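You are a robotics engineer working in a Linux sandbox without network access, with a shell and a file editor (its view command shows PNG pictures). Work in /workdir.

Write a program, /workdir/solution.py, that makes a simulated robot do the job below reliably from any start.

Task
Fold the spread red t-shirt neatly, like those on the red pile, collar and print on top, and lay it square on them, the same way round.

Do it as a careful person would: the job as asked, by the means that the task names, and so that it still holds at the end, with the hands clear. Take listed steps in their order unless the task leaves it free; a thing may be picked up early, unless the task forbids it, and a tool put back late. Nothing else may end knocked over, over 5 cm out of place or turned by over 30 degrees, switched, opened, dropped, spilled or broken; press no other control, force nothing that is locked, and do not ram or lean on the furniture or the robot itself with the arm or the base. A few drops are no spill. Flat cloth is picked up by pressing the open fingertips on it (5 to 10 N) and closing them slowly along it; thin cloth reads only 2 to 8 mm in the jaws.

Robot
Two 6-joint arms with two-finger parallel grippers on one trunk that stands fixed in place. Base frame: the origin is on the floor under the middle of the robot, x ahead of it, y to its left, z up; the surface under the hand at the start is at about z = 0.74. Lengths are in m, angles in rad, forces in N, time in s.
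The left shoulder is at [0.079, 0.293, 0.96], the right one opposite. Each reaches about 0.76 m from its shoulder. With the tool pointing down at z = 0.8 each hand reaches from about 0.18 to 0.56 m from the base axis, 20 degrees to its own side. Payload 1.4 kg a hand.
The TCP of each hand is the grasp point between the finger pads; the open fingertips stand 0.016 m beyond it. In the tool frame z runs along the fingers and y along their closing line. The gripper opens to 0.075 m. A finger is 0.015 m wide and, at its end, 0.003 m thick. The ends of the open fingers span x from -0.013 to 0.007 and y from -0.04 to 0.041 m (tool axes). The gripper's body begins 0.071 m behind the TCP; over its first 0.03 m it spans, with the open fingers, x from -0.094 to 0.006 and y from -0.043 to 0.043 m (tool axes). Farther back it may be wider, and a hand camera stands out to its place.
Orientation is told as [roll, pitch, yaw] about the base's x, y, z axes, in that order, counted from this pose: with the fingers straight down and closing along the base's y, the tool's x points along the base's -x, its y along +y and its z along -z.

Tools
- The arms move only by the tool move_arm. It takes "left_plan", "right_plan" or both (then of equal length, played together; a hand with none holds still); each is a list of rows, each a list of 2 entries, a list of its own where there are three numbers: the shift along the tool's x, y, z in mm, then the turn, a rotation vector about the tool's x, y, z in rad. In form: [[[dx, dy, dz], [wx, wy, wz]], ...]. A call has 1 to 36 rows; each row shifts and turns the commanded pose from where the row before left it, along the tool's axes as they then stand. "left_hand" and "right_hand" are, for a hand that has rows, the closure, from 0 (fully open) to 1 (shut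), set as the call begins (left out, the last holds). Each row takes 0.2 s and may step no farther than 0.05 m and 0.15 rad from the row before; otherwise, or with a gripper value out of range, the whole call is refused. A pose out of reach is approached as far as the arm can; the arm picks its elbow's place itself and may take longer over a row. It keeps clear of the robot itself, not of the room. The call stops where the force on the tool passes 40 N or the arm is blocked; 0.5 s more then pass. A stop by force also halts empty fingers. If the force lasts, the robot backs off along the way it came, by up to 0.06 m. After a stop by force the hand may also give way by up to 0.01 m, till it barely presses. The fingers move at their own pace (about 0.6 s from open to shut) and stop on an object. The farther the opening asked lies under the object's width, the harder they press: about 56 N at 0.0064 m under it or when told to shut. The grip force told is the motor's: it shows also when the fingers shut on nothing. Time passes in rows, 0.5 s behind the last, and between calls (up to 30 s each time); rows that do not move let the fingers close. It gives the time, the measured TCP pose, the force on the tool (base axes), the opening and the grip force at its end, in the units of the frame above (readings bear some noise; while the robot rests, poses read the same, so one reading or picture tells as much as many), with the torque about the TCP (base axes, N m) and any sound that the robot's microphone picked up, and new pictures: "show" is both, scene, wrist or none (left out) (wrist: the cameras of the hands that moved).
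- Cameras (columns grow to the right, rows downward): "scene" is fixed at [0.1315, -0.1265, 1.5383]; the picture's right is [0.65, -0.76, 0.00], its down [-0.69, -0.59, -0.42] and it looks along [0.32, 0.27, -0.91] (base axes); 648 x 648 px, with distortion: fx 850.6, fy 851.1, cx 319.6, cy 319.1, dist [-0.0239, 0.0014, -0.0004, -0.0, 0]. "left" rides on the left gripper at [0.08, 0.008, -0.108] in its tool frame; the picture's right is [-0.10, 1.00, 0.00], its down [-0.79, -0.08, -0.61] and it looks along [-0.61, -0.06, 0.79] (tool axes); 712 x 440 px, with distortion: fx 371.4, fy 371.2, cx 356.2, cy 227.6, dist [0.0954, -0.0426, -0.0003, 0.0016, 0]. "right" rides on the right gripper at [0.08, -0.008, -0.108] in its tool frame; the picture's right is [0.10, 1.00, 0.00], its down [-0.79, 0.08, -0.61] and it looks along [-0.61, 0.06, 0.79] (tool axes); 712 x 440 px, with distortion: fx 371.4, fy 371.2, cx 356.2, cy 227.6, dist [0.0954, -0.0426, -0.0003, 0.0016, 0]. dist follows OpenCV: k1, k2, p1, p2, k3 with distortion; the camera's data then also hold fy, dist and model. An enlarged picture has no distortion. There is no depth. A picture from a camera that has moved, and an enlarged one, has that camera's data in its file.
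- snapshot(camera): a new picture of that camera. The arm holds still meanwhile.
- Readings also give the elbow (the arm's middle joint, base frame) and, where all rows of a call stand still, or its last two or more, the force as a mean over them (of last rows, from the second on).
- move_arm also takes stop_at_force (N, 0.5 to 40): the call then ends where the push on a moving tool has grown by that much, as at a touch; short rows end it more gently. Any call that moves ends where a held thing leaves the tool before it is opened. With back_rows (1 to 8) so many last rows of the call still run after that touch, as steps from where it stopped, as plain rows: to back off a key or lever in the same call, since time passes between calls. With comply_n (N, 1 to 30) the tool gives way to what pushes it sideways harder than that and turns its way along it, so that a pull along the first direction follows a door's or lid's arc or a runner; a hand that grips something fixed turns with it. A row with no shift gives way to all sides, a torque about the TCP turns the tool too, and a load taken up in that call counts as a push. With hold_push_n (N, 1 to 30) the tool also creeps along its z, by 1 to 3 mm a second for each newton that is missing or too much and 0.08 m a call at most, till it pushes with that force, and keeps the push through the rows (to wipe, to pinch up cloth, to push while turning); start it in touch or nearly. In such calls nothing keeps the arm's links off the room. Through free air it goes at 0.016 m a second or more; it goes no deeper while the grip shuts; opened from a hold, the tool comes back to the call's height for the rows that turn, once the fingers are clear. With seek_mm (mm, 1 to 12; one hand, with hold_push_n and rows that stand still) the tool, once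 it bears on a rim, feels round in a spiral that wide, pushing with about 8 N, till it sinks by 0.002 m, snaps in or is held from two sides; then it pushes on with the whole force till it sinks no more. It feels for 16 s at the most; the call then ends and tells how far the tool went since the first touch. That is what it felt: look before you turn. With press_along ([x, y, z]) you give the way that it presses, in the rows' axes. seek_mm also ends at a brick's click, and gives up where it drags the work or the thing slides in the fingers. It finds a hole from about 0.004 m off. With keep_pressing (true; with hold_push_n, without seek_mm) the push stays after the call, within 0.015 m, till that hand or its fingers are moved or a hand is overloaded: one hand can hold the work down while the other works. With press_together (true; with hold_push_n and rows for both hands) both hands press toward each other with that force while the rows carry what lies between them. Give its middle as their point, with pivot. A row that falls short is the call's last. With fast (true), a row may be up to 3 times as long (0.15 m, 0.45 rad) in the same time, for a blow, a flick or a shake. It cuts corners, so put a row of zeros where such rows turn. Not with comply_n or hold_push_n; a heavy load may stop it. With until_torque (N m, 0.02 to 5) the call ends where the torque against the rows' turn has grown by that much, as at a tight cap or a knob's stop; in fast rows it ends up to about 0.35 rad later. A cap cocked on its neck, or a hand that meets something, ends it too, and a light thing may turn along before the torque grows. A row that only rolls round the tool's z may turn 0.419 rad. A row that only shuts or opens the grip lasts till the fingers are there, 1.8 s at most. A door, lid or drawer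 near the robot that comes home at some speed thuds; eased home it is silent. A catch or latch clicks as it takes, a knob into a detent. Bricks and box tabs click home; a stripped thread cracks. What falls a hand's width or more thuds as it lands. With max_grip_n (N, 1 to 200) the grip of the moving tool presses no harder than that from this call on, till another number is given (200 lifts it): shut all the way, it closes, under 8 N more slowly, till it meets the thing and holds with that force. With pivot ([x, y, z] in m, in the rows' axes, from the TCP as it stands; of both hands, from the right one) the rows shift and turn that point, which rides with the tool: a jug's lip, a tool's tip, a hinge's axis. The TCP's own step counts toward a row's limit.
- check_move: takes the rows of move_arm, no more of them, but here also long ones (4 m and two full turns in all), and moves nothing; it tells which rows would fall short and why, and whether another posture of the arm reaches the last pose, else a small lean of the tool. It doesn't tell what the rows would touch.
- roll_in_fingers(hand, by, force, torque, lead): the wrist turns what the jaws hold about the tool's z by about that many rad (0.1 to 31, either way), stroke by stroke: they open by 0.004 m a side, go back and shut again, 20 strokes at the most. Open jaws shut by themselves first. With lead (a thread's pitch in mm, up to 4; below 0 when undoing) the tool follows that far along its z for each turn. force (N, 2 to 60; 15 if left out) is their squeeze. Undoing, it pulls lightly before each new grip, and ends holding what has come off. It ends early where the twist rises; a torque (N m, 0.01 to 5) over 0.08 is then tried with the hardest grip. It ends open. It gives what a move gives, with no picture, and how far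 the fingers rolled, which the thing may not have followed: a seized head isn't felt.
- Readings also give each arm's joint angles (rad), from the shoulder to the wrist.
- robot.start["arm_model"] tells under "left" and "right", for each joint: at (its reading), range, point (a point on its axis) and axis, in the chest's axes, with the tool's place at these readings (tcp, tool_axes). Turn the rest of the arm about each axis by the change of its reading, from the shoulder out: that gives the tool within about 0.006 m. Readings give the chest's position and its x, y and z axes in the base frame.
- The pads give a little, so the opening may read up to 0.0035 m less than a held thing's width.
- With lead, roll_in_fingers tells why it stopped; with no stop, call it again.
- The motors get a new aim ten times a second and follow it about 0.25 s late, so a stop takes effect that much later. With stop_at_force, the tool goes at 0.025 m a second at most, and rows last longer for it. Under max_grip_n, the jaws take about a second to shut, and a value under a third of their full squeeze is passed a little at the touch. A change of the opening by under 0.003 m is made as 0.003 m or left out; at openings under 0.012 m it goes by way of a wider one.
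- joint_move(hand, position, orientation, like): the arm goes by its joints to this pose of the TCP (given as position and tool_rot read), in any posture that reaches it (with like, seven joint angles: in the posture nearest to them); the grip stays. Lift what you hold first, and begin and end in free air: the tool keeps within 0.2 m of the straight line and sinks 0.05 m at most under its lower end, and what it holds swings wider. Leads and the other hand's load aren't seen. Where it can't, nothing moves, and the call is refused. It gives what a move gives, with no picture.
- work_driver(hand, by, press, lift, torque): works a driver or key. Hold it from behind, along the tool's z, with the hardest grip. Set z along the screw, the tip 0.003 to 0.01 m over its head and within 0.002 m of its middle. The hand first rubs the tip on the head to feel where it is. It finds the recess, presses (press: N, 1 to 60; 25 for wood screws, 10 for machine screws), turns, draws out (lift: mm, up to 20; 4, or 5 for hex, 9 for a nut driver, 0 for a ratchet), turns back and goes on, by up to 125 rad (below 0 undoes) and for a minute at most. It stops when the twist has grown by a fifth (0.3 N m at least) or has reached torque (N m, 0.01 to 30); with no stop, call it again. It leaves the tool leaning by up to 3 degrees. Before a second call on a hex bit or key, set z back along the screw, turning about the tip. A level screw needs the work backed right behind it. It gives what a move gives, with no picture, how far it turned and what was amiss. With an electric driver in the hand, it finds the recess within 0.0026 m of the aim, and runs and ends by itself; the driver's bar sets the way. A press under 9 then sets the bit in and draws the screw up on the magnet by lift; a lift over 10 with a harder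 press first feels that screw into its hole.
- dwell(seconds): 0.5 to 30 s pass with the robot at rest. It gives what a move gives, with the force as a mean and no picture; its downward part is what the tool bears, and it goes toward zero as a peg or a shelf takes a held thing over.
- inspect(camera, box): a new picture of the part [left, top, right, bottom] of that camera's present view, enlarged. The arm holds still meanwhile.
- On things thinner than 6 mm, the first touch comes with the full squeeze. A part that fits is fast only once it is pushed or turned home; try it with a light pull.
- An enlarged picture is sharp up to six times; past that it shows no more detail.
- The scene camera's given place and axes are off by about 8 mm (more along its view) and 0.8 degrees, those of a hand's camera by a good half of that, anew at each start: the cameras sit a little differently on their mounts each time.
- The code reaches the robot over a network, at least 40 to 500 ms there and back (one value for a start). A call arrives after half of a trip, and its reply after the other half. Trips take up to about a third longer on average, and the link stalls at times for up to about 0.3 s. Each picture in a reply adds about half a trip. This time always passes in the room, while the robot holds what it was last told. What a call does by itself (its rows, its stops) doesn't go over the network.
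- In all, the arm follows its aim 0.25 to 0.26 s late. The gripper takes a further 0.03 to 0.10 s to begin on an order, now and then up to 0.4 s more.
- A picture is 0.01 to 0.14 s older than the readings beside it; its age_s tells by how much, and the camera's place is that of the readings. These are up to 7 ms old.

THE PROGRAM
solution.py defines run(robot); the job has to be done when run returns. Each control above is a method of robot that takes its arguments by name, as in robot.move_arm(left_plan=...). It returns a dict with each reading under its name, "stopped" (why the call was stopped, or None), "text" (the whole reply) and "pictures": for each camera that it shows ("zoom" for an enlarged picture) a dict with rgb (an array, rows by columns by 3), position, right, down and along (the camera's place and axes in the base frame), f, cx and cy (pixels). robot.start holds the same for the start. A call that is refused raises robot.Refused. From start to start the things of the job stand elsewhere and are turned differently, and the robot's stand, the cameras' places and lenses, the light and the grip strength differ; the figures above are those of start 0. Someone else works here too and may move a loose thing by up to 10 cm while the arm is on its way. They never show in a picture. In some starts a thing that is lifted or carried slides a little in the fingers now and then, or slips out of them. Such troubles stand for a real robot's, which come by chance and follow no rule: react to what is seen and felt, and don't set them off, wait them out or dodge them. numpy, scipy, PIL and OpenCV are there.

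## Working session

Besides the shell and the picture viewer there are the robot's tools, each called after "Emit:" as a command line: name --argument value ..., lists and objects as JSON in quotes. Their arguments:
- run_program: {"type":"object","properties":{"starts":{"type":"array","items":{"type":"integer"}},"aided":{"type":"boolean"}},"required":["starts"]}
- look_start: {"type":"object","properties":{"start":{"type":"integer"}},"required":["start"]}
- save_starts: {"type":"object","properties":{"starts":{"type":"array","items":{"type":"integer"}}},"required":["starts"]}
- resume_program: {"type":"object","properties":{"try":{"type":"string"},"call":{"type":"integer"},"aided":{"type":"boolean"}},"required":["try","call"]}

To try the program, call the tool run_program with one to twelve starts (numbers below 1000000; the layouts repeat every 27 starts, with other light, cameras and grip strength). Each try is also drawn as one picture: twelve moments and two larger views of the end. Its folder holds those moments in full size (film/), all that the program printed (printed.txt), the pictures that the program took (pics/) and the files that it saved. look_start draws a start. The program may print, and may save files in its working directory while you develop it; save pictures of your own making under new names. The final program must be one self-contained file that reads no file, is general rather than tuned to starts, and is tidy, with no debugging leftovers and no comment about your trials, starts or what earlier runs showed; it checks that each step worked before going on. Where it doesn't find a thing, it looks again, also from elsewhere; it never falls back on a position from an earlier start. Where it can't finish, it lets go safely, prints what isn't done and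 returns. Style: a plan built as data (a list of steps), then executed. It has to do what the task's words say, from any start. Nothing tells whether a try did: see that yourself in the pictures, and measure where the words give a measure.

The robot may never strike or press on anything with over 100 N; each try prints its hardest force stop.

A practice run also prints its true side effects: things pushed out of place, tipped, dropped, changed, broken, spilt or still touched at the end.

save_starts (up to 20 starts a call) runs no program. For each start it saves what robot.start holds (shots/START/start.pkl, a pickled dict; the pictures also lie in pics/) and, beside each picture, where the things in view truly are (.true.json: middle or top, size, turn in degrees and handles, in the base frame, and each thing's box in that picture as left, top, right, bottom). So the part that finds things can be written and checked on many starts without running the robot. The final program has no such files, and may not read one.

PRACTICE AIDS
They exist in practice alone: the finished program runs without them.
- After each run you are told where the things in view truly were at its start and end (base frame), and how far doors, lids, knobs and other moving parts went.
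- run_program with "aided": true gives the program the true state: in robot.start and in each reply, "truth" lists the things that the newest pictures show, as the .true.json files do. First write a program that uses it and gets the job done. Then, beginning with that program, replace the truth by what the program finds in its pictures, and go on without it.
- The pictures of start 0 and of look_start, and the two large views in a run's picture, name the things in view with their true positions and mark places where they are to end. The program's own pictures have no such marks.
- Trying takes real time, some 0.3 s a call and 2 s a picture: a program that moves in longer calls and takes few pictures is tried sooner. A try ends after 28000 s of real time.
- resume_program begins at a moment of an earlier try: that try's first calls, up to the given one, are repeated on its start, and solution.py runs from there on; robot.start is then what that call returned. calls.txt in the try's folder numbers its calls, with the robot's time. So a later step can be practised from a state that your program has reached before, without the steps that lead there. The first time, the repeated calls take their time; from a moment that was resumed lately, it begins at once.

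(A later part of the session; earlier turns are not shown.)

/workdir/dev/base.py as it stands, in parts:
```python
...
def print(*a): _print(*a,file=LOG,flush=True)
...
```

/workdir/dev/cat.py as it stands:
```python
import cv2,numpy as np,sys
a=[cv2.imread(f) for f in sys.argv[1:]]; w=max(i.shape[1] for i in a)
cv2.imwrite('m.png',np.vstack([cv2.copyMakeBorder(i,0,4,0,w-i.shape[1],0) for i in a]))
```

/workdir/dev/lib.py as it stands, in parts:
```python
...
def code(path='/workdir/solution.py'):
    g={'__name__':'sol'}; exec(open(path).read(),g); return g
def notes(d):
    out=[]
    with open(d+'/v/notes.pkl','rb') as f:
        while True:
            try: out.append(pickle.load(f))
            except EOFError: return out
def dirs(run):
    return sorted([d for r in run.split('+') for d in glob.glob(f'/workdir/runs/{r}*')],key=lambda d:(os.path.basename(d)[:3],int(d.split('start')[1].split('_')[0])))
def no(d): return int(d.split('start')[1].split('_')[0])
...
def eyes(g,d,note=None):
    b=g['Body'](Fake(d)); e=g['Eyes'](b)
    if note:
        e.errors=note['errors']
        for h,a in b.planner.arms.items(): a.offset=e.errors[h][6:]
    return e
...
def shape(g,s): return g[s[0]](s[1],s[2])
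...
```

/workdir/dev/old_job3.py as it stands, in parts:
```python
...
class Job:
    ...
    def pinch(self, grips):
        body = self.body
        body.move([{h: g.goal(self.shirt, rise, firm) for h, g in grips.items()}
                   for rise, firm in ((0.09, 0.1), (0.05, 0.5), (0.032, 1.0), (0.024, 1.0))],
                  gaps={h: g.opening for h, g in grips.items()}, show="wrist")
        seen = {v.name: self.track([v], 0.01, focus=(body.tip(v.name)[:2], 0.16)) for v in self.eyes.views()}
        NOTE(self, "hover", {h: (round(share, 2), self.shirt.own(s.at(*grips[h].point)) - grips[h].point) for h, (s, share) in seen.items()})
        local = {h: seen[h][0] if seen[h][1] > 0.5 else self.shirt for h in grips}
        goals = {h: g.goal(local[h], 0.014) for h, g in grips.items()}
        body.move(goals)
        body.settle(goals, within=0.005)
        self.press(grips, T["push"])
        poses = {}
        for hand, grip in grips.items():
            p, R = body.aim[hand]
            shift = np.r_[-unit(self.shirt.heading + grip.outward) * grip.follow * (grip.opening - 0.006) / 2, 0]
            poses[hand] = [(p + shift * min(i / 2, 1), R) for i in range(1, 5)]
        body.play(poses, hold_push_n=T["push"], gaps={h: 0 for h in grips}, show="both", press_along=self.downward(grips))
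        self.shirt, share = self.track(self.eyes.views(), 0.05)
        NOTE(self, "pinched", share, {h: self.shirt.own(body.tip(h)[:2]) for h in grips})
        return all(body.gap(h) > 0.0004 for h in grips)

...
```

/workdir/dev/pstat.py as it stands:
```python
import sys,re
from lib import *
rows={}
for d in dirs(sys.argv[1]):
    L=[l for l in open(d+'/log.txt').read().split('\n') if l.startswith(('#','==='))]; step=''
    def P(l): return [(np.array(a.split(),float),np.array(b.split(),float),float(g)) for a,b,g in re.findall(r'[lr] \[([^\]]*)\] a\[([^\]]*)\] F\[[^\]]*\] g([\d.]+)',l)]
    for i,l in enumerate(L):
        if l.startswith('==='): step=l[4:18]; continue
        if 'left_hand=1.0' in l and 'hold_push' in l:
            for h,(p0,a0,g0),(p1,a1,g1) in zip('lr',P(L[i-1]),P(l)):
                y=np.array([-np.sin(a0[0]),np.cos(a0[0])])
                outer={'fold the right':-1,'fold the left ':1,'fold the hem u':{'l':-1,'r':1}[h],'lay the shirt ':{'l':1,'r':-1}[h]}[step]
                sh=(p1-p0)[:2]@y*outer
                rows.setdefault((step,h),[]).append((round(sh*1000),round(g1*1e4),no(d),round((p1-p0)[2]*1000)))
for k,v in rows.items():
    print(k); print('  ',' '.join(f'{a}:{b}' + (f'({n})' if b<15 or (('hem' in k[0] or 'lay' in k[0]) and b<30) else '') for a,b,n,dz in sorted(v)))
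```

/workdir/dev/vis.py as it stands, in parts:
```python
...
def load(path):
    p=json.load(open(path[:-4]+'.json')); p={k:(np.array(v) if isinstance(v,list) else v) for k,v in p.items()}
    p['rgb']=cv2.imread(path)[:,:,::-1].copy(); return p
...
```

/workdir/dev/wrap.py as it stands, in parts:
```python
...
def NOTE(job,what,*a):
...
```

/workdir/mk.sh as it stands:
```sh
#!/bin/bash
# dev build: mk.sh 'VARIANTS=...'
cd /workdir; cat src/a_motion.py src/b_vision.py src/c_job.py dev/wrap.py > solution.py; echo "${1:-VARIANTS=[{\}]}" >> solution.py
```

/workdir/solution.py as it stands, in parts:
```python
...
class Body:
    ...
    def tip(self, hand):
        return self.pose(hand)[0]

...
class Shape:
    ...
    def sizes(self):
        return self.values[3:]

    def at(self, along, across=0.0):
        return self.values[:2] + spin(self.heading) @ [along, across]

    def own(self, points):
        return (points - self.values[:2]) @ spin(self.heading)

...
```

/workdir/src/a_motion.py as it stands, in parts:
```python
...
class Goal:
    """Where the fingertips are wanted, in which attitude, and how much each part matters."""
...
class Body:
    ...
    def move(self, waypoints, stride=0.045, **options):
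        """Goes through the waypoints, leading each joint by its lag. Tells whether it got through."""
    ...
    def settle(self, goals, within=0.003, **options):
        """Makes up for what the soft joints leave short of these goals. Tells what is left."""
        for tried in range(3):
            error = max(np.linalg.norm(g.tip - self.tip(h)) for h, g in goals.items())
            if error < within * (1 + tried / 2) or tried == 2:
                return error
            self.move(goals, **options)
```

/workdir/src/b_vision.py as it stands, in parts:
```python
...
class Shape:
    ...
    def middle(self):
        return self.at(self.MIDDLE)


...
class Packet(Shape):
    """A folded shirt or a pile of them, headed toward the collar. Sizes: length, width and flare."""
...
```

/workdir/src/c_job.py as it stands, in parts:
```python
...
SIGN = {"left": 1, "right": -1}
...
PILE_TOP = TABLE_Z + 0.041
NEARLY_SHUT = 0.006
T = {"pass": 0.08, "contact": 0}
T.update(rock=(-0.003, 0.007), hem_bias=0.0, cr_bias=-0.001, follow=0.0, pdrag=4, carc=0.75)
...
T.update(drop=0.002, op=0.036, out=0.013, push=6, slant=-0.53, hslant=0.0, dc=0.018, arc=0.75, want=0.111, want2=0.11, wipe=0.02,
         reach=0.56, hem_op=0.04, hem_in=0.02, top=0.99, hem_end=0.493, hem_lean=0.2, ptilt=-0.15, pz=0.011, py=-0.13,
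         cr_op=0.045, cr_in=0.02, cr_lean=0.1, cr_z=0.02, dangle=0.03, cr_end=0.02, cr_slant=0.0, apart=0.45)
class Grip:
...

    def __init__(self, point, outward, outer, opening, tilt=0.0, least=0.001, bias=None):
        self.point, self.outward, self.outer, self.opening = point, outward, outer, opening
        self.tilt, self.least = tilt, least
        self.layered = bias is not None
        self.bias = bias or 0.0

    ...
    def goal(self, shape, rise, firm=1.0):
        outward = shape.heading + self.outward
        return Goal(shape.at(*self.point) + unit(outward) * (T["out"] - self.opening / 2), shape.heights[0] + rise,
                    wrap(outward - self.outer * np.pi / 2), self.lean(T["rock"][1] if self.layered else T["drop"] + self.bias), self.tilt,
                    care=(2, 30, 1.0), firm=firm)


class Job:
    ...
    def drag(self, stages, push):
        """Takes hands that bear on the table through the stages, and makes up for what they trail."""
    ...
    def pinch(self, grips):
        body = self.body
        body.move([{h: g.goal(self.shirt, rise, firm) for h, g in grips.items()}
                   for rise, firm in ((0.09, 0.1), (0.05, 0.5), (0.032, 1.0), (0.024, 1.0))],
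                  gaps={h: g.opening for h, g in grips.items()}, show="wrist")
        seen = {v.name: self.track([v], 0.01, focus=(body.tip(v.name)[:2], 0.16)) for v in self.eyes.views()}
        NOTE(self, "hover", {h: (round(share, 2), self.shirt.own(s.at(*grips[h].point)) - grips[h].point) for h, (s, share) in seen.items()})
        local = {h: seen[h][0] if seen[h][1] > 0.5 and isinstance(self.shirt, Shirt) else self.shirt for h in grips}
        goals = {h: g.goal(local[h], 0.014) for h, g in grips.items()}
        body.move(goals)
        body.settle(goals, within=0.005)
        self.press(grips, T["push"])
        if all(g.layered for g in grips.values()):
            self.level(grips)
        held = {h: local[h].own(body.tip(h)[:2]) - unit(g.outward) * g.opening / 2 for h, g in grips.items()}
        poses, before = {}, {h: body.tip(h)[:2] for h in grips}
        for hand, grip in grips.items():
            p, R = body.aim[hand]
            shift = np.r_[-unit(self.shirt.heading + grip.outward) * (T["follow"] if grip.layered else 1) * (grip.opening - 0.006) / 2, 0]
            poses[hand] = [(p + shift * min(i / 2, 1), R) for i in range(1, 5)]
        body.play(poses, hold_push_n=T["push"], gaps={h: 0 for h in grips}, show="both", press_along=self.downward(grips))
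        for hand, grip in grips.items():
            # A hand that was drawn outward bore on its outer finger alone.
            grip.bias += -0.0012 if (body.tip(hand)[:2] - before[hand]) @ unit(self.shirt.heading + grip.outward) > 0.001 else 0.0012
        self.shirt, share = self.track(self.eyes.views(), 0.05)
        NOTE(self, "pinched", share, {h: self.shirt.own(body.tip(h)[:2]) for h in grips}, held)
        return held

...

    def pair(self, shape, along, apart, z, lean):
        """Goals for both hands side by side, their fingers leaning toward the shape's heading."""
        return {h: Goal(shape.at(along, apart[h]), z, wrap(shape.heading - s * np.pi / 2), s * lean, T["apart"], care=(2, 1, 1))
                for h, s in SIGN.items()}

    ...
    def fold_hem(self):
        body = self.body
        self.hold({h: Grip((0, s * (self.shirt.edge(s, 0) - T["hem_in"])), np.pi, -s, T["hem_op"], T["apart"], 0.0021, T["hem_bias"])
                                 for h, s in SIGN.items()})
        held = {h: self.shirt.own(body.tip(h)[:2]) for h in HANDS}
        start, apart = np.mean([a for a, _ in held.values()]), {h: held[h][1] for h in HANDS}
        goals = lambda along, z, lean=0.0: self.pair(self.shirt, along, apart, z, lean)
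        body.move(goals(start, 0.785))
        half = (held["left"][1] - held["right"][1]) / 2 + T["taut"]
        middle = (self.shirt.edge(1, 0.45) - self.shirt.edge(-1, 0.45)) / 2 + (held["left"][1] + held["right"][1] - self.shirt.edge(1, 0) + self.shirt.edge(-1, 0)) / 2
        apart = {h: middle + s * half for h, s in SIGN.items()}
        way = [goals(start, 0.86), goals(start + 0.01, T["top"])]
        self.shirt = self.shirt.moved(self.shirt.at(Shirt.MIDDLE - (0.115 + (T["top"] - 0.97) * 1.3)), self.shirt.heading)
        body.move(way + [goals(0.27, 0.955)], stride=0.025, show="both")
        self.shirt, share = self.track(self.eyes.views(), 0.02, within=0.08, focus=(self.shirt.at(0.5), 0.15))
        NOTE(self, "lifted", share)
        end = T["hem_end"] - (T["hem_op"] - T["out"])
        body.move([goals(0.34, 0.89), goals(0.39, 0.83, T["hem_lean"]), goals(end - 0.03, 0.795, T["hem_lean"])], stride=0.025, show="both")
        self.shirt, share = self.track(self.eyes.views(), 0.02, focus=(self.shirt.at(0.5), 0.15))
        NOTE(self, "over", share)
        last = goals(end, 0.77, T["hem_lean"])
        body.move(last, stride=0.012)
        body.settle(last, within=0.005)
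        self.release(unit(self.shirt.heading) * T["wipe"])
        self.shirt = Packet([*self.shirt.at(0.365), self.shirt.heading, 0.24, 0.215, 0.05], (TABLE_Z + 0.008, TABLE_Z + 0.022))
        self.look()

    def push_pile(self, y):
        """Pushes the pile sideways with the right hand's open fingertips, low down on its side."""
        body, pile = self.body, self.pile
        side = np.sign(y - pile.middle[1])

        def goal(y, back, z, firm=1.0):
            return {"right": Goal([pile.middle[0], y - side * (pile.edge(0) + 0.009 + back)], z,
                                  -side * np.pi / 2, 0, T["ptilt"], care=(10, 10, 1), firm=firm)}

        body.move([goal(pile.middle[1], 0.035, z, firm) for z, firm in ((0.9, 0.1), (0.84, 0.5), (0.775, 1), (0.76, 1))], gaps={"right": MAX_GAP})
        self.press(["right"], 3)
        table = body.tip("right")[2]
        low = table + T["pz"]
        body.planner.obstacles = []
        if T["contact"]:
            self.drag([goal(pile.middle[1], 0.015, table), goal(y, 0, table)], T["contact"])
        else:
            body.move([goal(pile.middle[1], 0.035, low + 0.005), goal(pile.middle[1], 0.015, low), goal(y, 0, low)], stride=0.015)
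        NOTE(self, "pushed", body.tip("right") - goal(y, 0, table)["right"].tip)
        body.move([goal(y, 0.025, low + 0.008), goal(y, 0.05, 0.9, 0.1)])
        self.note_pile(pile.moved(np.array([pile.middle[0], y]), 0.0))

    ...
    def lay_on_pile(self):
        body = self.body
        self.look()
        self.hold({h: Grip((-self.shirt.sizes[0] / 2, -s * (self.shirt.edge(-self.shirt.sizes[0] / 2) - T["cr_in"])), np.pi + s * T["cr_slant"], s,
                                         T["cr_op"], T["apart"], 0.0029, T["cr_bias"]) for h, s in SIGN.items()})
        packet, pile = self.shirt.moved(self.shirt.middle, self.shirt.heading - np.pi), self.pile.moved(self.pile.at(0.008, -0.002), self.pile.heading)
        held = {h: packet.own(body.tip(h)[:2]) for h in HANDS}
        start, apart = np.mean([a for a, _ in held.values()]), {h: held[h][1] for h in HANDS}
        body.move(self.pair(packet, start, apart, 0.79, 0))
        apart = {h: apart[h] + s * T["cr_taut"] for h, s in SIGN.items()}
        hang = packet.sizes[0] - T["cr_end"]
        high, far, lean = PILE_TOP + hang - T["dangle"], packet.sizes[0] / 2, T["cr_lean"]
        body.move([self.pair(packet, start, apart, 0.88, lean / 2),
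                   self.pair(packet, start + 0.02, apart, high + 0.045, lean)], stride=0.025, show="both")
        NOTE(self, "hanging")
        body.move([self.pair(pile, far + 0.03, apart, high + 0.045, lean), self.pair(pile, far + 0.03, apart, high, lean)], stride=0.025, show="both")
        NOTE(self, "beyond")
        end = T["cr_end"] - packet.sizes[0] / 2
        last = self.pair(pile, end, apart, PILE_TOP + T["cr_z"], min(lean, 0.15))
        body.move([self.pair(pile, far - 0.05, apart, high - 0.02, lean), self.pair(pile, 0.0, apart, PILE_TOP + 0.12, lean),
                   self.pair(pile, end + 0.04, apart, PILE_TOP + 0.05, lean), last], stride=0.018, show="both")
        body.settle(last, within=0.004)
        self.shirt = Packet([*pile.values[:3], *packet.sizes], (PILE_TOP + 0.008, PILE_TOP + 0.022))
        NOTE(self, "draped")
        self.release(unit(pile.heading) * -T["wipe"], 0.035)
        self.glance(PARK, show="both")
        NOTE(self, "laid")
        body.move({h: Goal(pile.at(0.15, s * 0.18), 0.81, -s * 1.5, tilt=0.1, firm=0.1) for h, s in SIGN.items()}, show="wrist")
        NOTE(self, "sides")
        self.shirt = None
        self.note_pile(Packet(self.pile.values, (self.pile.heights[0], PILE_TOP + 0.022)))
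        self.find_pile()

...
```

View /workdir/dev/m.png

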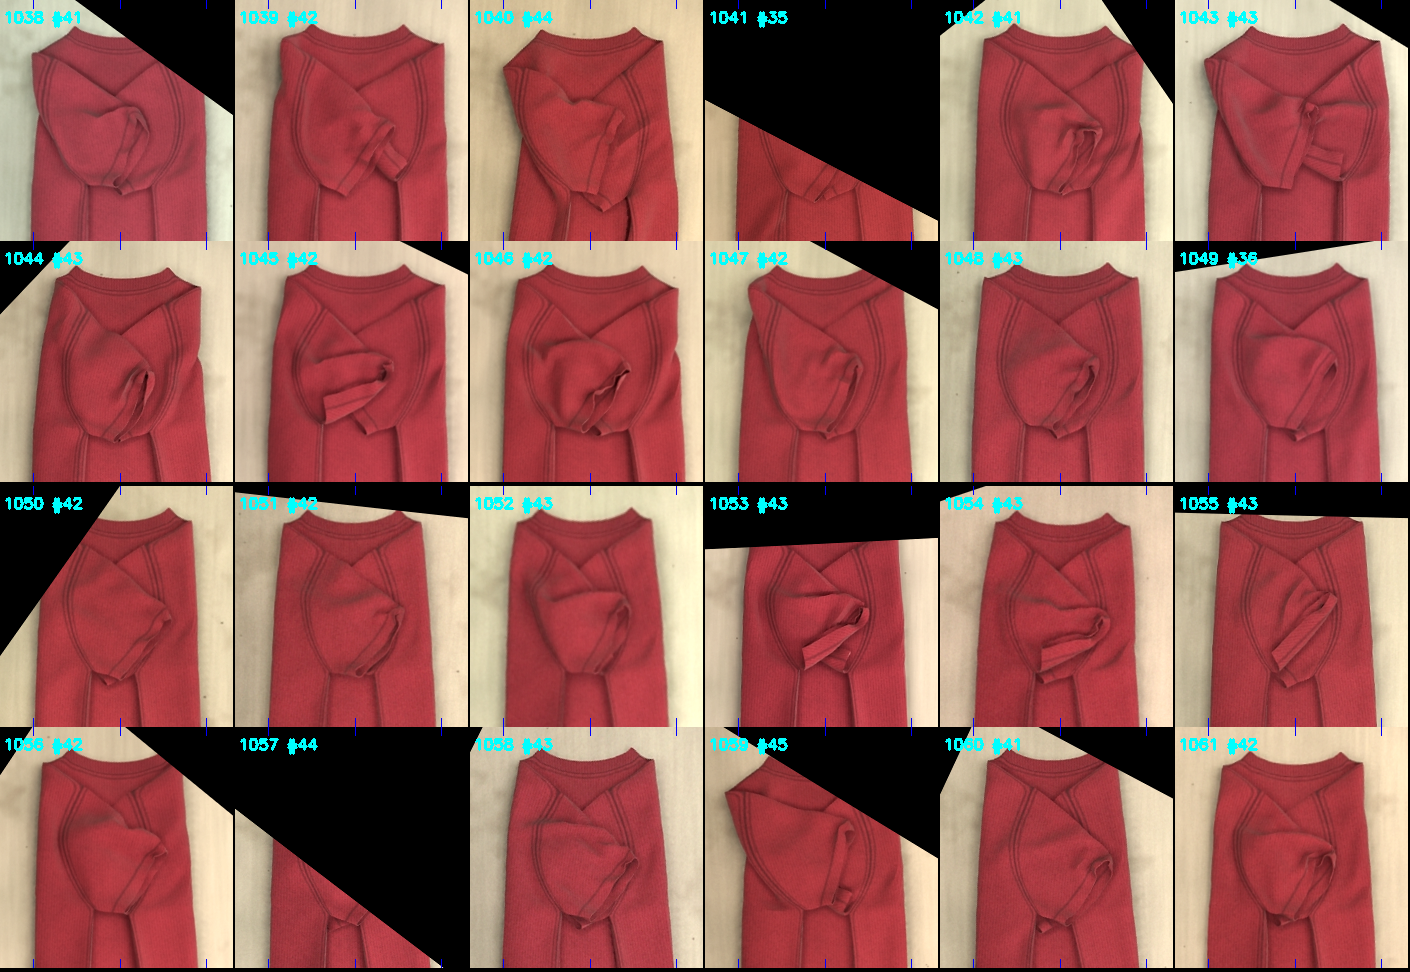

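```bash
cd /workdir/dev && cat > dstat4.py <<'E'
import sys,re
from lib import *
def I(x): return np.round(np.array(x)*1000).astype(int).tolist()
R=[]
for d in dirs(sys.argv[1]):
    g=code(d+'/solution.py'); cur=''; got={}
    for nt in notes(d):
        if nt['what'].startswith('==='): cur=nt['what']
        elif 'lay the' in cur: got[nt['what']]=nt
    if 'draped' not in got: continue
    calls=[]
    with open(d+'/v/calls.pkl','rb') as f:
        while True:
            try: calls.append(pickle.load(f))
            except EOFError: break
    e=eyes(g,d,got['draped']); row=[]
    for w in ('pinched','draped'):
        nt=got[w]; e.body.reading=calls[nt['n']-1][1]; l,r=e.body.tip('left'),e.body.tip('right')
        t=nt['truth'].get('small red t-shirt'); u=(l-r)/np.linalg.norm(l-r)
        f=lambda p:(np.array(p)-(l+r)/2)@u
        if w=='pinched':
            s=shape(g,nt['shapes'][0]); row+=[f(np.r_[s.at(s.sizes[0]/2),0.75]),s.own(np.array(t['neck'][:2]))[1],(s.own(l[:2])+s.own(r[:2]))[1]/2]
        row.append(f(t['neck']))
    print(no(d),'est',I(row[0]),'neck in fit',I(row[1]),'hands mid',I(row[2]),'true pinched',I(row[3]),'draped',I(row[4])); 
    if abs(row[3])<0.06: R.append(row)
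print(np.corrcoef(np.array(R).T).round(2))
E
python3 dstat4.py 024+025
```

```text
1038 est -1 neck in fit -4 hands mid -7 true pinched 3 draped 1
1039 est -5 neck in fit -5 hands mid -6 true pinched 0 draped 10
1040 est 4 neck in fit 1 hands mid 3 true pinched 3 draped -36
1042 est 3 neck in fit 12 hands mid -2 true pinched -9 draped 4
1043 est 2 neck in fit 10 hands mid 0 true pinched -8 draped -35
1044 est 5 neck in fit -3 hands mid -2 true pinched 8 draped 30
1045 est 5 neck in fit 9 hands mid 1 true pinched -4 draped 8
1046 est 8 neck in fit -3 hands mid 2 true pinched 11 draped 23
1047 est -1 neck in fit -116 hands mid -3 true pinched 113 draped 118
1048 est -1 neck in fit -6 hands mid -1 true pinched 5 draped 0
1049 est 5 neck in fit 0 hands mid -1 true pinched 5 draped -29
1050 est 12 neck in fit 3 hands mid -3 true pinched 9 draped 23
1051 est 5 neck in fit 1 hands mid 3 true pinched 4 draped -1
1052 est 9 neck in fit -4 hands mid -2 true pinched 12 draped 0
1053 est 7 neck in fit -10 hands mid -6 true pinched 17 draped 14
1054 est 9 neck in fit 0 hands mid 0 true pinched 8 draped 10
1055 est 11 neck in fit 7 hands mid 0 true pinched 4 draped -20
1056 est 15 neck in fit 1 hands mid 0 true pinched 12 draped 26
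1057 est 19 neck in fit 8 hands mid -5 true pinched 8 draped 16
1058 est 5 neck in fit 4 hands mid 0 true pinched 1 draped 2
1059 est 7 neck in fit 5 hands mid -4 true pinched 3 draped -31
1060 est 9 neck in fit -31 hands mid -5 true pinched 39 draped 36
1061 est 6 neck in fit -3 hands mid 1 true pinched 9 draped 22
[[ 1.    0.1   0.08  0.41  0.29]
 [ 0.1   1.    0.36 -0.86 -0.46]
 [ 0.08  0.36  1.   -0.28 -0.24]
 [ 0.41 -0.86 -0.28  1.    0.55]
 [ 0.29 -0.46 -0.24  0.55  1.  ]]
```

```bash
cd /workdir && python3 - <<'E'
s=open('src/c_job.py').read()
def rep(a,b,n=1):
    global s
    assert s.count(a)==n,(a,s.count(a)); s=s.replace(a,b)
rep('''        if T["contact"]:
            self.drag([goal(pile.middle[1], 0.015, table), goal(y, 0, table)], T["contact"])
        else:
            body.move([goal(pile.middle[1], 0.035, low + 0.005), goal(pile.middle[1], 0.015, low), goal(y, 0, low)], stride=0.015)
''','''        body.move([goal(pile.middle[1], 0.035, low + 0.005), goal(pile.middle[1], 0.015, low), goal(y, 0, low)], stride=0.015)
''')
rep('T = {"pass": 0.08, "contact": 0}','T = {"pass": 0.08, "cr_follow": 0.0, "fast": False, "lead": 1.0}')
rep('hem_end=0.493','hem_end=0.484'); rep('ptilt=-0.15, pz=0.011','ptilt=-0.12, pz=0.012')
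rep('least=0.001, bias=None):','least=0.001, bias=None, follow=1.0):')
rep('self.tilt, self.least = tilt, least','self.tilt, self.least, self.follow = tilt, least, follow')
rep('(T["follow"] if grip.layered else 1)','grip.follow')
rep('0.0021, T["hem_bias"])','0.0021, T["hem_bias"], T["follow"])')
rep('0.0029, T["cr_bias"])','0.0029, T["cr_bias"], T["cr_follow"])')
rep('''    def pair(self, shape, along, apart, z, lean):''','''    def pair(self, shape, along, apart, z, lean, lead=0.0):''')
rep('''Goal(shape.at(along, apart[h]), z, wrap''','''Goal(shape.at(along - s * lead, apart[h]), z + s * lead, wrap''')
a=s.index('        body.move(self.pair(packet, start, apart, 0.79, 0))'); b=s.index('        body.settle(last, within=0.004)\n        self.shirt = Packet([*pile')
s=s[:a]+'''        lead = T["lead"] * (held["left"][0] - held["right"][0]) / 2
        body.move(self.pair(packet, start, apart, 0.79, 0))
        apart = {h: apart[h] + s * T["cr_taut"] for h, s in SIGN.items()}
        hang = packet.sizes[0] - (T["cr_op"] - 0.025)
        high, far, lean = PILE_TOP + hang - T["dangle"], packet.sizes[0] / 2, T["cr_lean"]
        end = T["cr_op"] * 0.6 - 0.007 - packet.sizes[0] / 2
        up = [self.pair(packet, start, apart, 0.88, lean / 2), self.pair(packet, start + 0.02, apart, high + 0.045, lean, lead)]
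        across = [self.pair(pile, far + 0.03, apart, high + 0.045, lean, lead), self.pair(pile, far + 0.03, apart, high, lean, lead)]
        last = self.pair(pile, end, apart, PILE_TOP + T["cr_z"], min(lean, 0.15), lead)
        down = [self.pair(pile, along, apart, z, lean, lead) for along, z in ((far - 0.05, high - 0.02), (0.0, PILE_TOP + 0.12), (end + 0.04, PILE_TOP + 0.05))] + [last]
        if T["fast"]:
            body.move(up + across + down, stride=0.036, show="both")
        else:
            body.move(up, stride=0.025, show="both")
            NOTE(self, "hanging", lead)
            body.move(across, stride=0.025, show="both")
            NOTE(self, "beyond")
            body.move(down, stride=0.018, show="both")
'''+s[b:]
rep('''        body.move({h: Goal(pile.at(0.15, s * 0.18), 0.81, -s * 1.5, tilt=0.1, firm=0.1) for h, s in SIGN.items()}, show="wrist")
''','''        body.move({h: Goal(pile.at(0.06, s * 0.2), 0.83, -s * 1.5 + 3.14 * 0, tilt=0.1, firm=0.1) for h, s in SIGN.items()}, show="wrist")
''')
open('src/c_job.py','w').write(s)
E
cat > /tmp/v.txt <<'E'
VARIANTS={}
for i,a in enumerate([dict(want=.098,want2=.118,carc=.92),dict(want=.092,want2=.121,carc=1.0),dict(want=.103,want2=.116,carc=.92)]):
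    for j,b in enumerate([dict(),dict(cr_op=.034,cr_in=.014),dict(cr_op=.058),dict(cr_in=.014,cr_follow=1.0,fast=True)]):
        VARIANTS[1062+i*4+j]=dict(cr_taut=0.009,**a,**b)
E
./mk.sh "$(cat /tmp/v.txt)"; OMP_NUM_THREADS=1 python3 dev/mock2.py 0 2>&1 | grep -E "Not|Error|start|cpu|File|MOCK" | uniq
```

```text
== start 0
cpu 6.1 sim 249
```

Emit:
run_program --starts '[1062,1063,1064,1065,1066,1067,1068,1069,1070,1071,1072,1073]' --aided true

```text
start 1062: the program ran to its end; ended at 312 s after 110 calls; force stops 0; side effects: none; picture: runs/027_start1062/film.png
truly, at the start (base frame, m): small red t-shirt middle [0.516, 0.024, 0.742], its own corners (two of the hem, then the upper outer ends) [[0.252, -0.152, 0.742], [0.261, 0.212, 0.743], [0.65, 0.295, 0.743], [0.636, -0.254, 0.743]], the middle of its top edge [0.74, 0.018, 0.742], 100% lying open; folded red t-shirt middle [0.382, -0.411, 0.771], turned -89.0 degrees; folded red t-shirt middle [0.379, -0.408, 0.75], turned -91.0 degrees
truly, at the end (base frame, m): small red t-shirt middle [0.377, -0.4, 0.795], its own corners (two of the hem, then the upper outer ends) [[0.491, -0.359, 0.789], [0.473, -0.473, 0.787], [0.396, -0.352, 0.798], [0.439, -0.411, 0.796]], the middle of its top edge [0.504, -0.385, 0.782], 28% lying open; folded red t-shirt middle [0.387, -0.405, 0.771], turned -91.0 degrees; folded red t-shirt middle [0.383, -0.408, 0.75], turned -94.0 degrees

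start 1063: the program ran to its end; ended at 256 s after 109 calls; force stops 0; side effects: tee pile was pushed out of place; gift tee is still touched; picture: runs/027_start1063/film.png
truly, at the start (base frame, m): small red t-shirt middle [0.477, 0.038, 0.742], its own corners (two of the hem, then the upper outer ends) [[0.24, -0.173, 0.742], [0.198, 0.19, 0.743], [0.572, 0.325, 0.743], [0.634, -0.221, 0.743]], the middle of its top edge [0.699, 0.063, 0.742], 100% lying open; folded red t-shirt middle [0.332, -0.461, 0.771], turned -89.0 degrees; folded red t-shirt middle [0.329, -0.458, 0.75], turned -91.0 degrees
truly, at the end (base frame, m): small red t-shirt middle [0.367, 0.134, 0.752], its own corners (two of the hem, then the upper outer ends) [[0.24, 0.177, 0.745], [0.266, 0.082, 0.748], [0.347, 0.195, 0.754], [0.33, 0.127, 0.757]], the middle of its top edge [0.245, 0.138, 0.742], 27% lying open; folded red t-shirt middle [0.327, -0.133, 0.771], turned -87.0 degrees; folded red t-shirt middle [0.326, -0.13, 0.75], turned -89.0 degrees
Not done: lay the shirt on the pile - the cloth could not be pinched

start 1064: the program ran to its end; ended at 281 s after 111 calls; force stops 0; side effects: none; picture: runs/027_start1064/film.png
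truly, at the start (base frame, m): small red t-shirt middle [0.451, 0.067, 0.742], its own corners (two of the hem, then the upper outer ends) [[0.168, -0.077, 0.742], [0.22, 0.284, 0.743], [0.615, 0.32, 0.743], [0.538, -0.223, 0.743]], the middle of its top edge [0.673, 0.035, 0.742], 100% lying open; folded red t-shirt middle [0.332, -0.411, 0.771], turned -89.0 degrees; folded red t-shirt middle [0.329, -0.408, 0.75], turned -91.0 degrees
truly, at the end (base frame, m): small red t-shirt middle [0.327, -0.402, 0.794], its own corners (two of the hem, then the upper outer ends) [[0.451, -0.366, 0.784], [0.428, -0.473, 0.786], [0.374, -0.363, 0.795], [0.361, -0.403, 0.793]], the middle of its top edge [0.445, -0.398, 0.787], 27% lying open; folded red t-shirt middle [0.332, -0.407, 0.771], turned -91.0 degrees; folded red t-shirt middle [0.328, -0.41, 0.75], turned -93.0 degrees

start 1065: the program ran to its end; ended at 265 s after 105 calls; force stops 0; side effects: none; picture: runs/027_start1065/film.png
truly, at the start (base frame, m): small red t-shirt middle [0.49, -0.033, 0.742], its own corners (two of the hem, then the upper outer ends) [[0.274, -0.266, 0.742], [0.198, 0.09, 0.743], [0.556, 0.262, 0.743], [0.672, -0.275, 0.743]], the middle of its top edge [0.709, 0.014, 0.742], 100% lying open; folded red t-shirt middle [0.332, -0.511, 0.771], turned -89.0 degrees; folded red t-shirt middle [0.329, -0.508, 0.75], turned -91.0 degrees
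truly, at the end (base frame, m): small red t-shirt middle [0.317, -0.5, 0.795], its own corners (two of the hem, then the upper outer ends) [[0.426, -0.456, 0.79], [0.4, -0.593, 0.794], [0.351, -0.46, 0.792], [0.342, -0.554, 0.798]], the middle of its top edge [0.452, -0.488, 0.78], 29% lying open; folded red t-shirt middle [0.33, -0.51, 0.75], turned -95.0 degrees

start 1066: the program ran to its end; ended at 157 s after 69 calls; force stops 0; side effects: gift tee is still touched; picture: runs/027_start1066/film.png
truly, at the start (base frame, m): small red t-shirt middle [0.432, 0.043, 0.742], its own corners (two of the hem, then the upper outer ends) [[0.173, -0.141, 0.742], [0.171, 0.224, 0.743], [0.558, 0.318, 0.743], [0.56, -0.231, 0.743]], the middle of its top edge [0.656, 0.044, 0.742], 100% lying open; folded red t-shirt middle [0.332, -0.461, 0.771], turned -89.0 degrees; folded red t-shirt middle [0.329, -0.458, 0.75], turned -91.0 degrees
truly, at the end (base frame, m): small red t-shirt middle [0.467, -0.031, 0.748], its own corners (two of the hem, then the upper outer ends) [[0.244, -0.078, 0.758], [0.217, -0.026, 0.759], [0.576, -0.059, 0.76], [0.569, -0.007, 0.753]], the middle of its top edge [0.687, -0.007, 0.742], 51% lying open; folded red t-shirt middle [0.329, -0.458, 0.75], turned -91.0 degrees; folded red t-shirt middle [0.332, -0.461, 0.771], turned -89.0 degrees
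Not done: fold the hem up to the collar - the cloth could not be pinched

start 1067: the program ran to its end; ended at 316 s after 129 calls; force stops 0; side effects: none; picture: runs/027_start1067/film.png
truly, at the start (base frame, m): small red t-shirt middle [0.469, 0.01, 0.742], its own corners (two of the hem, then the upper outer ends) [[0.198, -0.154, 0.742], [0.222, 0.209, 0.743], [0.614, 0.276, 0.743], [0.577, -0.272, 0.743]], the middle of its top edge [0.692, -0.005, 0.742], 100% lying open; folded red t-shirt middle [0.332, -0.461, 0.771], turned -89.0 degrees; folded red t-shirt middle [0.329, -0.458, 0.75], turned -91.0 degrees
truly, at the end (base frame, m): small red t-shirt middle [0.349, -0.459, 0.794], its own corners (two of the hem, then the upper outer ends) [[0.459, -0.359, 0.76], [0.404, -0.564, 0.779], [0.406, -0.446, 0.793], [0.439, -0.436, 0.793]], the middle of its top edge [0.459, -0.508, 0.769], 30% lying open; folded red t-shirt middle [0.335, -0.449, 0.771], turned -93.0 degrees; folded red t-shirt middle [0.332, -0.454, 0.75], turned -95.0 degrees

start 1068: the program ran to its end; ended at 150 s after 74 calls; force stops 0; side effects: gift tee is still touched; picture: runs/027_start1068/film.png
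truly, at the start (base frame, m): small red t-shirt middle [0.493, 0.04, 0.742], its own corners (two of the hem, then the upper outer ends) [[0.231, -0.139, 0.742], [0.236, 0.226, 0.743], [0.624, 0.312, 0.743], [0.616, -0.237, 0.743]], the middle of its top edge [0.717, 0.036, 0.742], 100% lying open; folded red t-shirt middle [0.332, -0.461, 0.771], turned -89.0 degrees; folded red t-shirt middle [0.329, -0.458, 0.75], turned -91.0 degrees
truly, at the end (base frame, m): small red t-shirt middle [0.476, -0.033, 0.748], its own corners (two of the hem, then the upper outer ends) [[0.243, -0.086, 0.766], [0.233, -0.041, 0.751], [0.563, -0.067, 0.765], [0.617, -0.008, 0.756]], the middle of its top edge [0.697, -0.022, 0.742], 50% lying open; folded red t-shirt middle [0.329, -0.458, 0.75], turned -91.0 degrees; folded red t-shirt middle [0.332, -0.461, 0.771], turned -89.0 degrees
Not done: fold the hem up to the collar - the cloth could not be pinched

start 1069: the program ran to its end; ended at 260 s after 107 calls; force stops 0; side effects: none; picture: runs/027_start1069/film.png
truly, at the start (base frame, m): small red t-shirt middle [0.449, 0.035, 0.742], its own corners (two of the hem, then the upper outer ends) [[0.199, -0.161, 0.742], [0.18, 0.203, 0.743], [0.561, 0.316, 0.743], [0.59, -0.232, 0.743]], the middle of its top edge [0.673, 0.047, 0.742], 100% lying open; folded red t-shirt middle [0.332, -0.461, 0.771], turned -89.0 degrees; folded red t-shirt middle [0.329, -0.458, 0.75], turned -91.0 degrees
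truly, at the end (base frame, m): small red t-shirt middle [0.322, -0.463, 0.796], its own corners (two of the hem, then the upper outer ends) [[0.436, -0.418, 0.786], [0.433, -0.528, 0.786], [0.361, -0.443, 0.794], [0.355, -0.476, 0.806]], the middle of its top edge [0.437, -0.464, 0.783], 26% lying open; folded red t-shirt middle [0.328, -0.462, 0.771], turned -92.0 degrees; folded red t-shirt middle [0.325, -0.465, 0.75], turned -94.0 degrees

start 1070: the program ran to its end; ended at 271 s after 111 calls; force stops 1, the hardest at 40 N; side effects: tee pile was pushed out of place; gift tee is still touched; picture: runs/027_start1070/film.png
truly, at the start (base frame, m): small red t-shirt middle [0.492, 0.136, 0.742], its own corners (two of the hem, then the upper outer ends) [[0.241, -0.058, 0.742], [0.224, 0.306, 0.743], [0.606, 0.416, 0.743], [0.632, -0.132, 0.743]], the middle of its top edge [0.716, 0.147, 0.742], 100% lying open; folded red t-shirt middle [0.332, -0.361, 0.771], turned -89.0 degrees; folded red t-shirt middle [0.329, -0.358, 0.75], turned -91.0 degrees
truly, at the end (base frame, m): small red t-shirt middle [0.385, 0.139, 0.753], its own corners (two of the hem, then the upper outer ends) [[0.262, 0.144, 0.748], [0.253, 0.076, 0.742], [0.366, 0.183, 0.754], [0.396, 0.086, 0.751]], the middle of its top edge [0.273, 0.128, 0.742], 24% lying open; folded red t-shirt middle [0.336, -0.136, 0.771], turned -88.0 degrees; folded red t-shirt middle [0.334, -0.134, 0.75], turned -89.0 degrees
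Not done: lay the shirt on the pile - the cloth could not be pinched

start 1071: the program ran to its end; ended at 297 s after 128 calls; force stops 0; side effects: none; picture: runs/027_start1071/film.png
truly, at the start (base frame, m): small red t-shirt middle [0.497, 0.03, 0.742], its own corners (two of the hem, then the upper outer ends) [[0.27, -0.191, 0.742], [0.211, 0.169, 0.743], [0.578, 0.321, 0.743], [0.666, -0.22, 0.743]], the middle of its top edge [0.718, 0.066, 0.742], 100% lying open; folded red t-shirt middle [0.332, -0.461, 0.771], turned -89.0 degrees; folded red t-shirt middle [0.329, -0.458, 0.75], turned -91.0 degrees
truly, at the end (base frame, m): small red t-shirt middle [0.323, -0.466, 0.79], its own corners (two of the hem, then the upper outer ends) [[0.414, -0.384, 0.786], [0.403, -0.585, 0.742], [0.408, -0.486, 0.787], [0.39, -0.467, 0.792]], the middle of its top edge [0.454, -0.44, 0.77], 33% lying open; folded red t-shirt middle [0.324, -0.458, 0.771], turned -92.0 degrees; folded red t-shirt middle [0.323, -0.459, 0.75], turned -93.0 degrees

start 1072: the program ran to its end; ended at 275 s after 110 calls; force stops 0; side effects: none; picture: runs/027_start1072/film.png
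truly, at the start (base frame, m): small red t-shirt middle [0.462, 0.013, 0.742], its own corners (two of the hem, then the upper outer ends) [[0.178, -0.128, 0.742], [0.233, 0.233, 0.743], [0.629, 0.266, 0.743], [0.546, -0.277, 0.743]], the middle of its top edge [0.683, -0.02, 0.742], 100% lying open; folded red t-shirt middle [0.332, -0.461, 0.771], turned -89.0 degrees; folded red t-shirt middle [0.329, -0.458, 0.75], turned -91.0 degrees
truly, at the end (base frame, m): small red t-shirt middle [0.316, -0.452, 0.793], its own corners (two of the hem, then the upper outer ends) [[0.423, -0.384, 0.789], [0.409, -0.547, 0.787], [0.343, -0.408, 0.795], [0.369, -0.478, 0.796]], the middle of its top edge [0.449, -0.449, 0.777], 29% lying open; folded red t-shirt middle [0.322, -0.459, 0.75], turned -93.0 degrees

start 1073: the program ran to its end; ended at 310 s after 107 calls; force stops 0; side effects: none; picture: runs/027_start1073/film.png
truly, at the start (base frame, m): small red t-shirt middle [0.491, 0.088, 0.742], its own corners (two of the hem, then the upper outer ends) [[0.25, -0.118, 0.742], [0.215, 0.245, 0.743], [0.592, 0.373, 0.743], [0.643, -0.174, 0.743]], the middle of its top edge [0.714, 0.109, 0.742], 100% lying open; folded red t-shirt middle [0.382, -0.411, 0.771], turned -89.0 degrees; folded red t-shirt middle [0.379, -0.408, 0.75], turned -91.0 degrees
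truly, at the end (base frame, m): small red t-shirt middle [0.365, -0.398, 0.795], its own corners (two of the hem, then the upper outer ends) [[0.479, -0.347, 0.789], [0.449, -0.477, 0.786], [0.398, -0.358, 0.794], [0.42, -0.444, 0.802]], the middle of its top edge [0.495, -0.402, 0.782], 29% lying open; folded red t-shirt middle [0.377, -0.403, 0.771], turned -91.0 degrees; folded red t-shirt middle [0.375, -0.406, 0.75], turned -93.0 degrees
```

```bash
cd /workdir/dev; python3 stage.py 027 'fold the left' look last 6 0.0017 -0.03,0.53,-0.19,0.2 && cp m.png m1.png; python3 stage.py 027 'fold the hem' look last 6 0.0017 -0.16,0.17,-0.19,0.2 && cp m.png m2.png && python3 cat.py m1.png m2.png; python3 pstat.py 027
```

```text
('fold the right', 'l')
   -11:17 -11:17 -10:20 -10:20 -10:24 -9:15 -9:15 -8:19 -7:22 -6:16 -6:20 -5:20
('fold the right', 'r')
   -18:19 -18:24 -17:19 -17:20 -17:20 -16:20 -16:20 -16:21 -16:22 -15:20 -14:20 -13:20
('fold the left ', 'l')
   -19:20 -19:20 -18:19 -17:19 -17:19 -17:20 -17:20 -17:20 -17:20 -17:21 -17:22 -13:20
('fold the left ', 'r')
   -10:22 -10:26 -8:21 -8:21 -7:20 -7:20 -6:20 -6:22 -5:20 -5:22 -4:20 -3:20
('fold the hem u', 'l')
   -11:0(1066) -11:19(1066) -10:27(1067) -9:26(1065) -8:31 -7:23(1063) -7:25(1071) -6:0(1066) -6:26(1062) -5:17(1068) -5:35 -5:37 -3:23(1072) -2:25(1073) 2:0(1068) 7:0(1068)
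('fold the hem u', 'r')
   -13:37 -11:28(1065) -10:29(1063) -9:26(1062) -9:32 -9:37 -7:29(1073) -7:31 -7:34 -7:35 -4:27(1071) -4:30
('lay the shirt ', 'l')
   -17:0(1063) -9:0(1067) -9:51 -9:66 -8:48 -6:73 -5:0(1063) -5:50 -5:76 -4:16(1067) -3:54 0:30 1:0(1063) 1:0(1067)
('lay the shirt ', 'r')
   -11:50 -7:35 -7:44 -3:43 -3:54 -2:0(1070) -2:0(1071) -1:29(1063) -1:75 1:53
```

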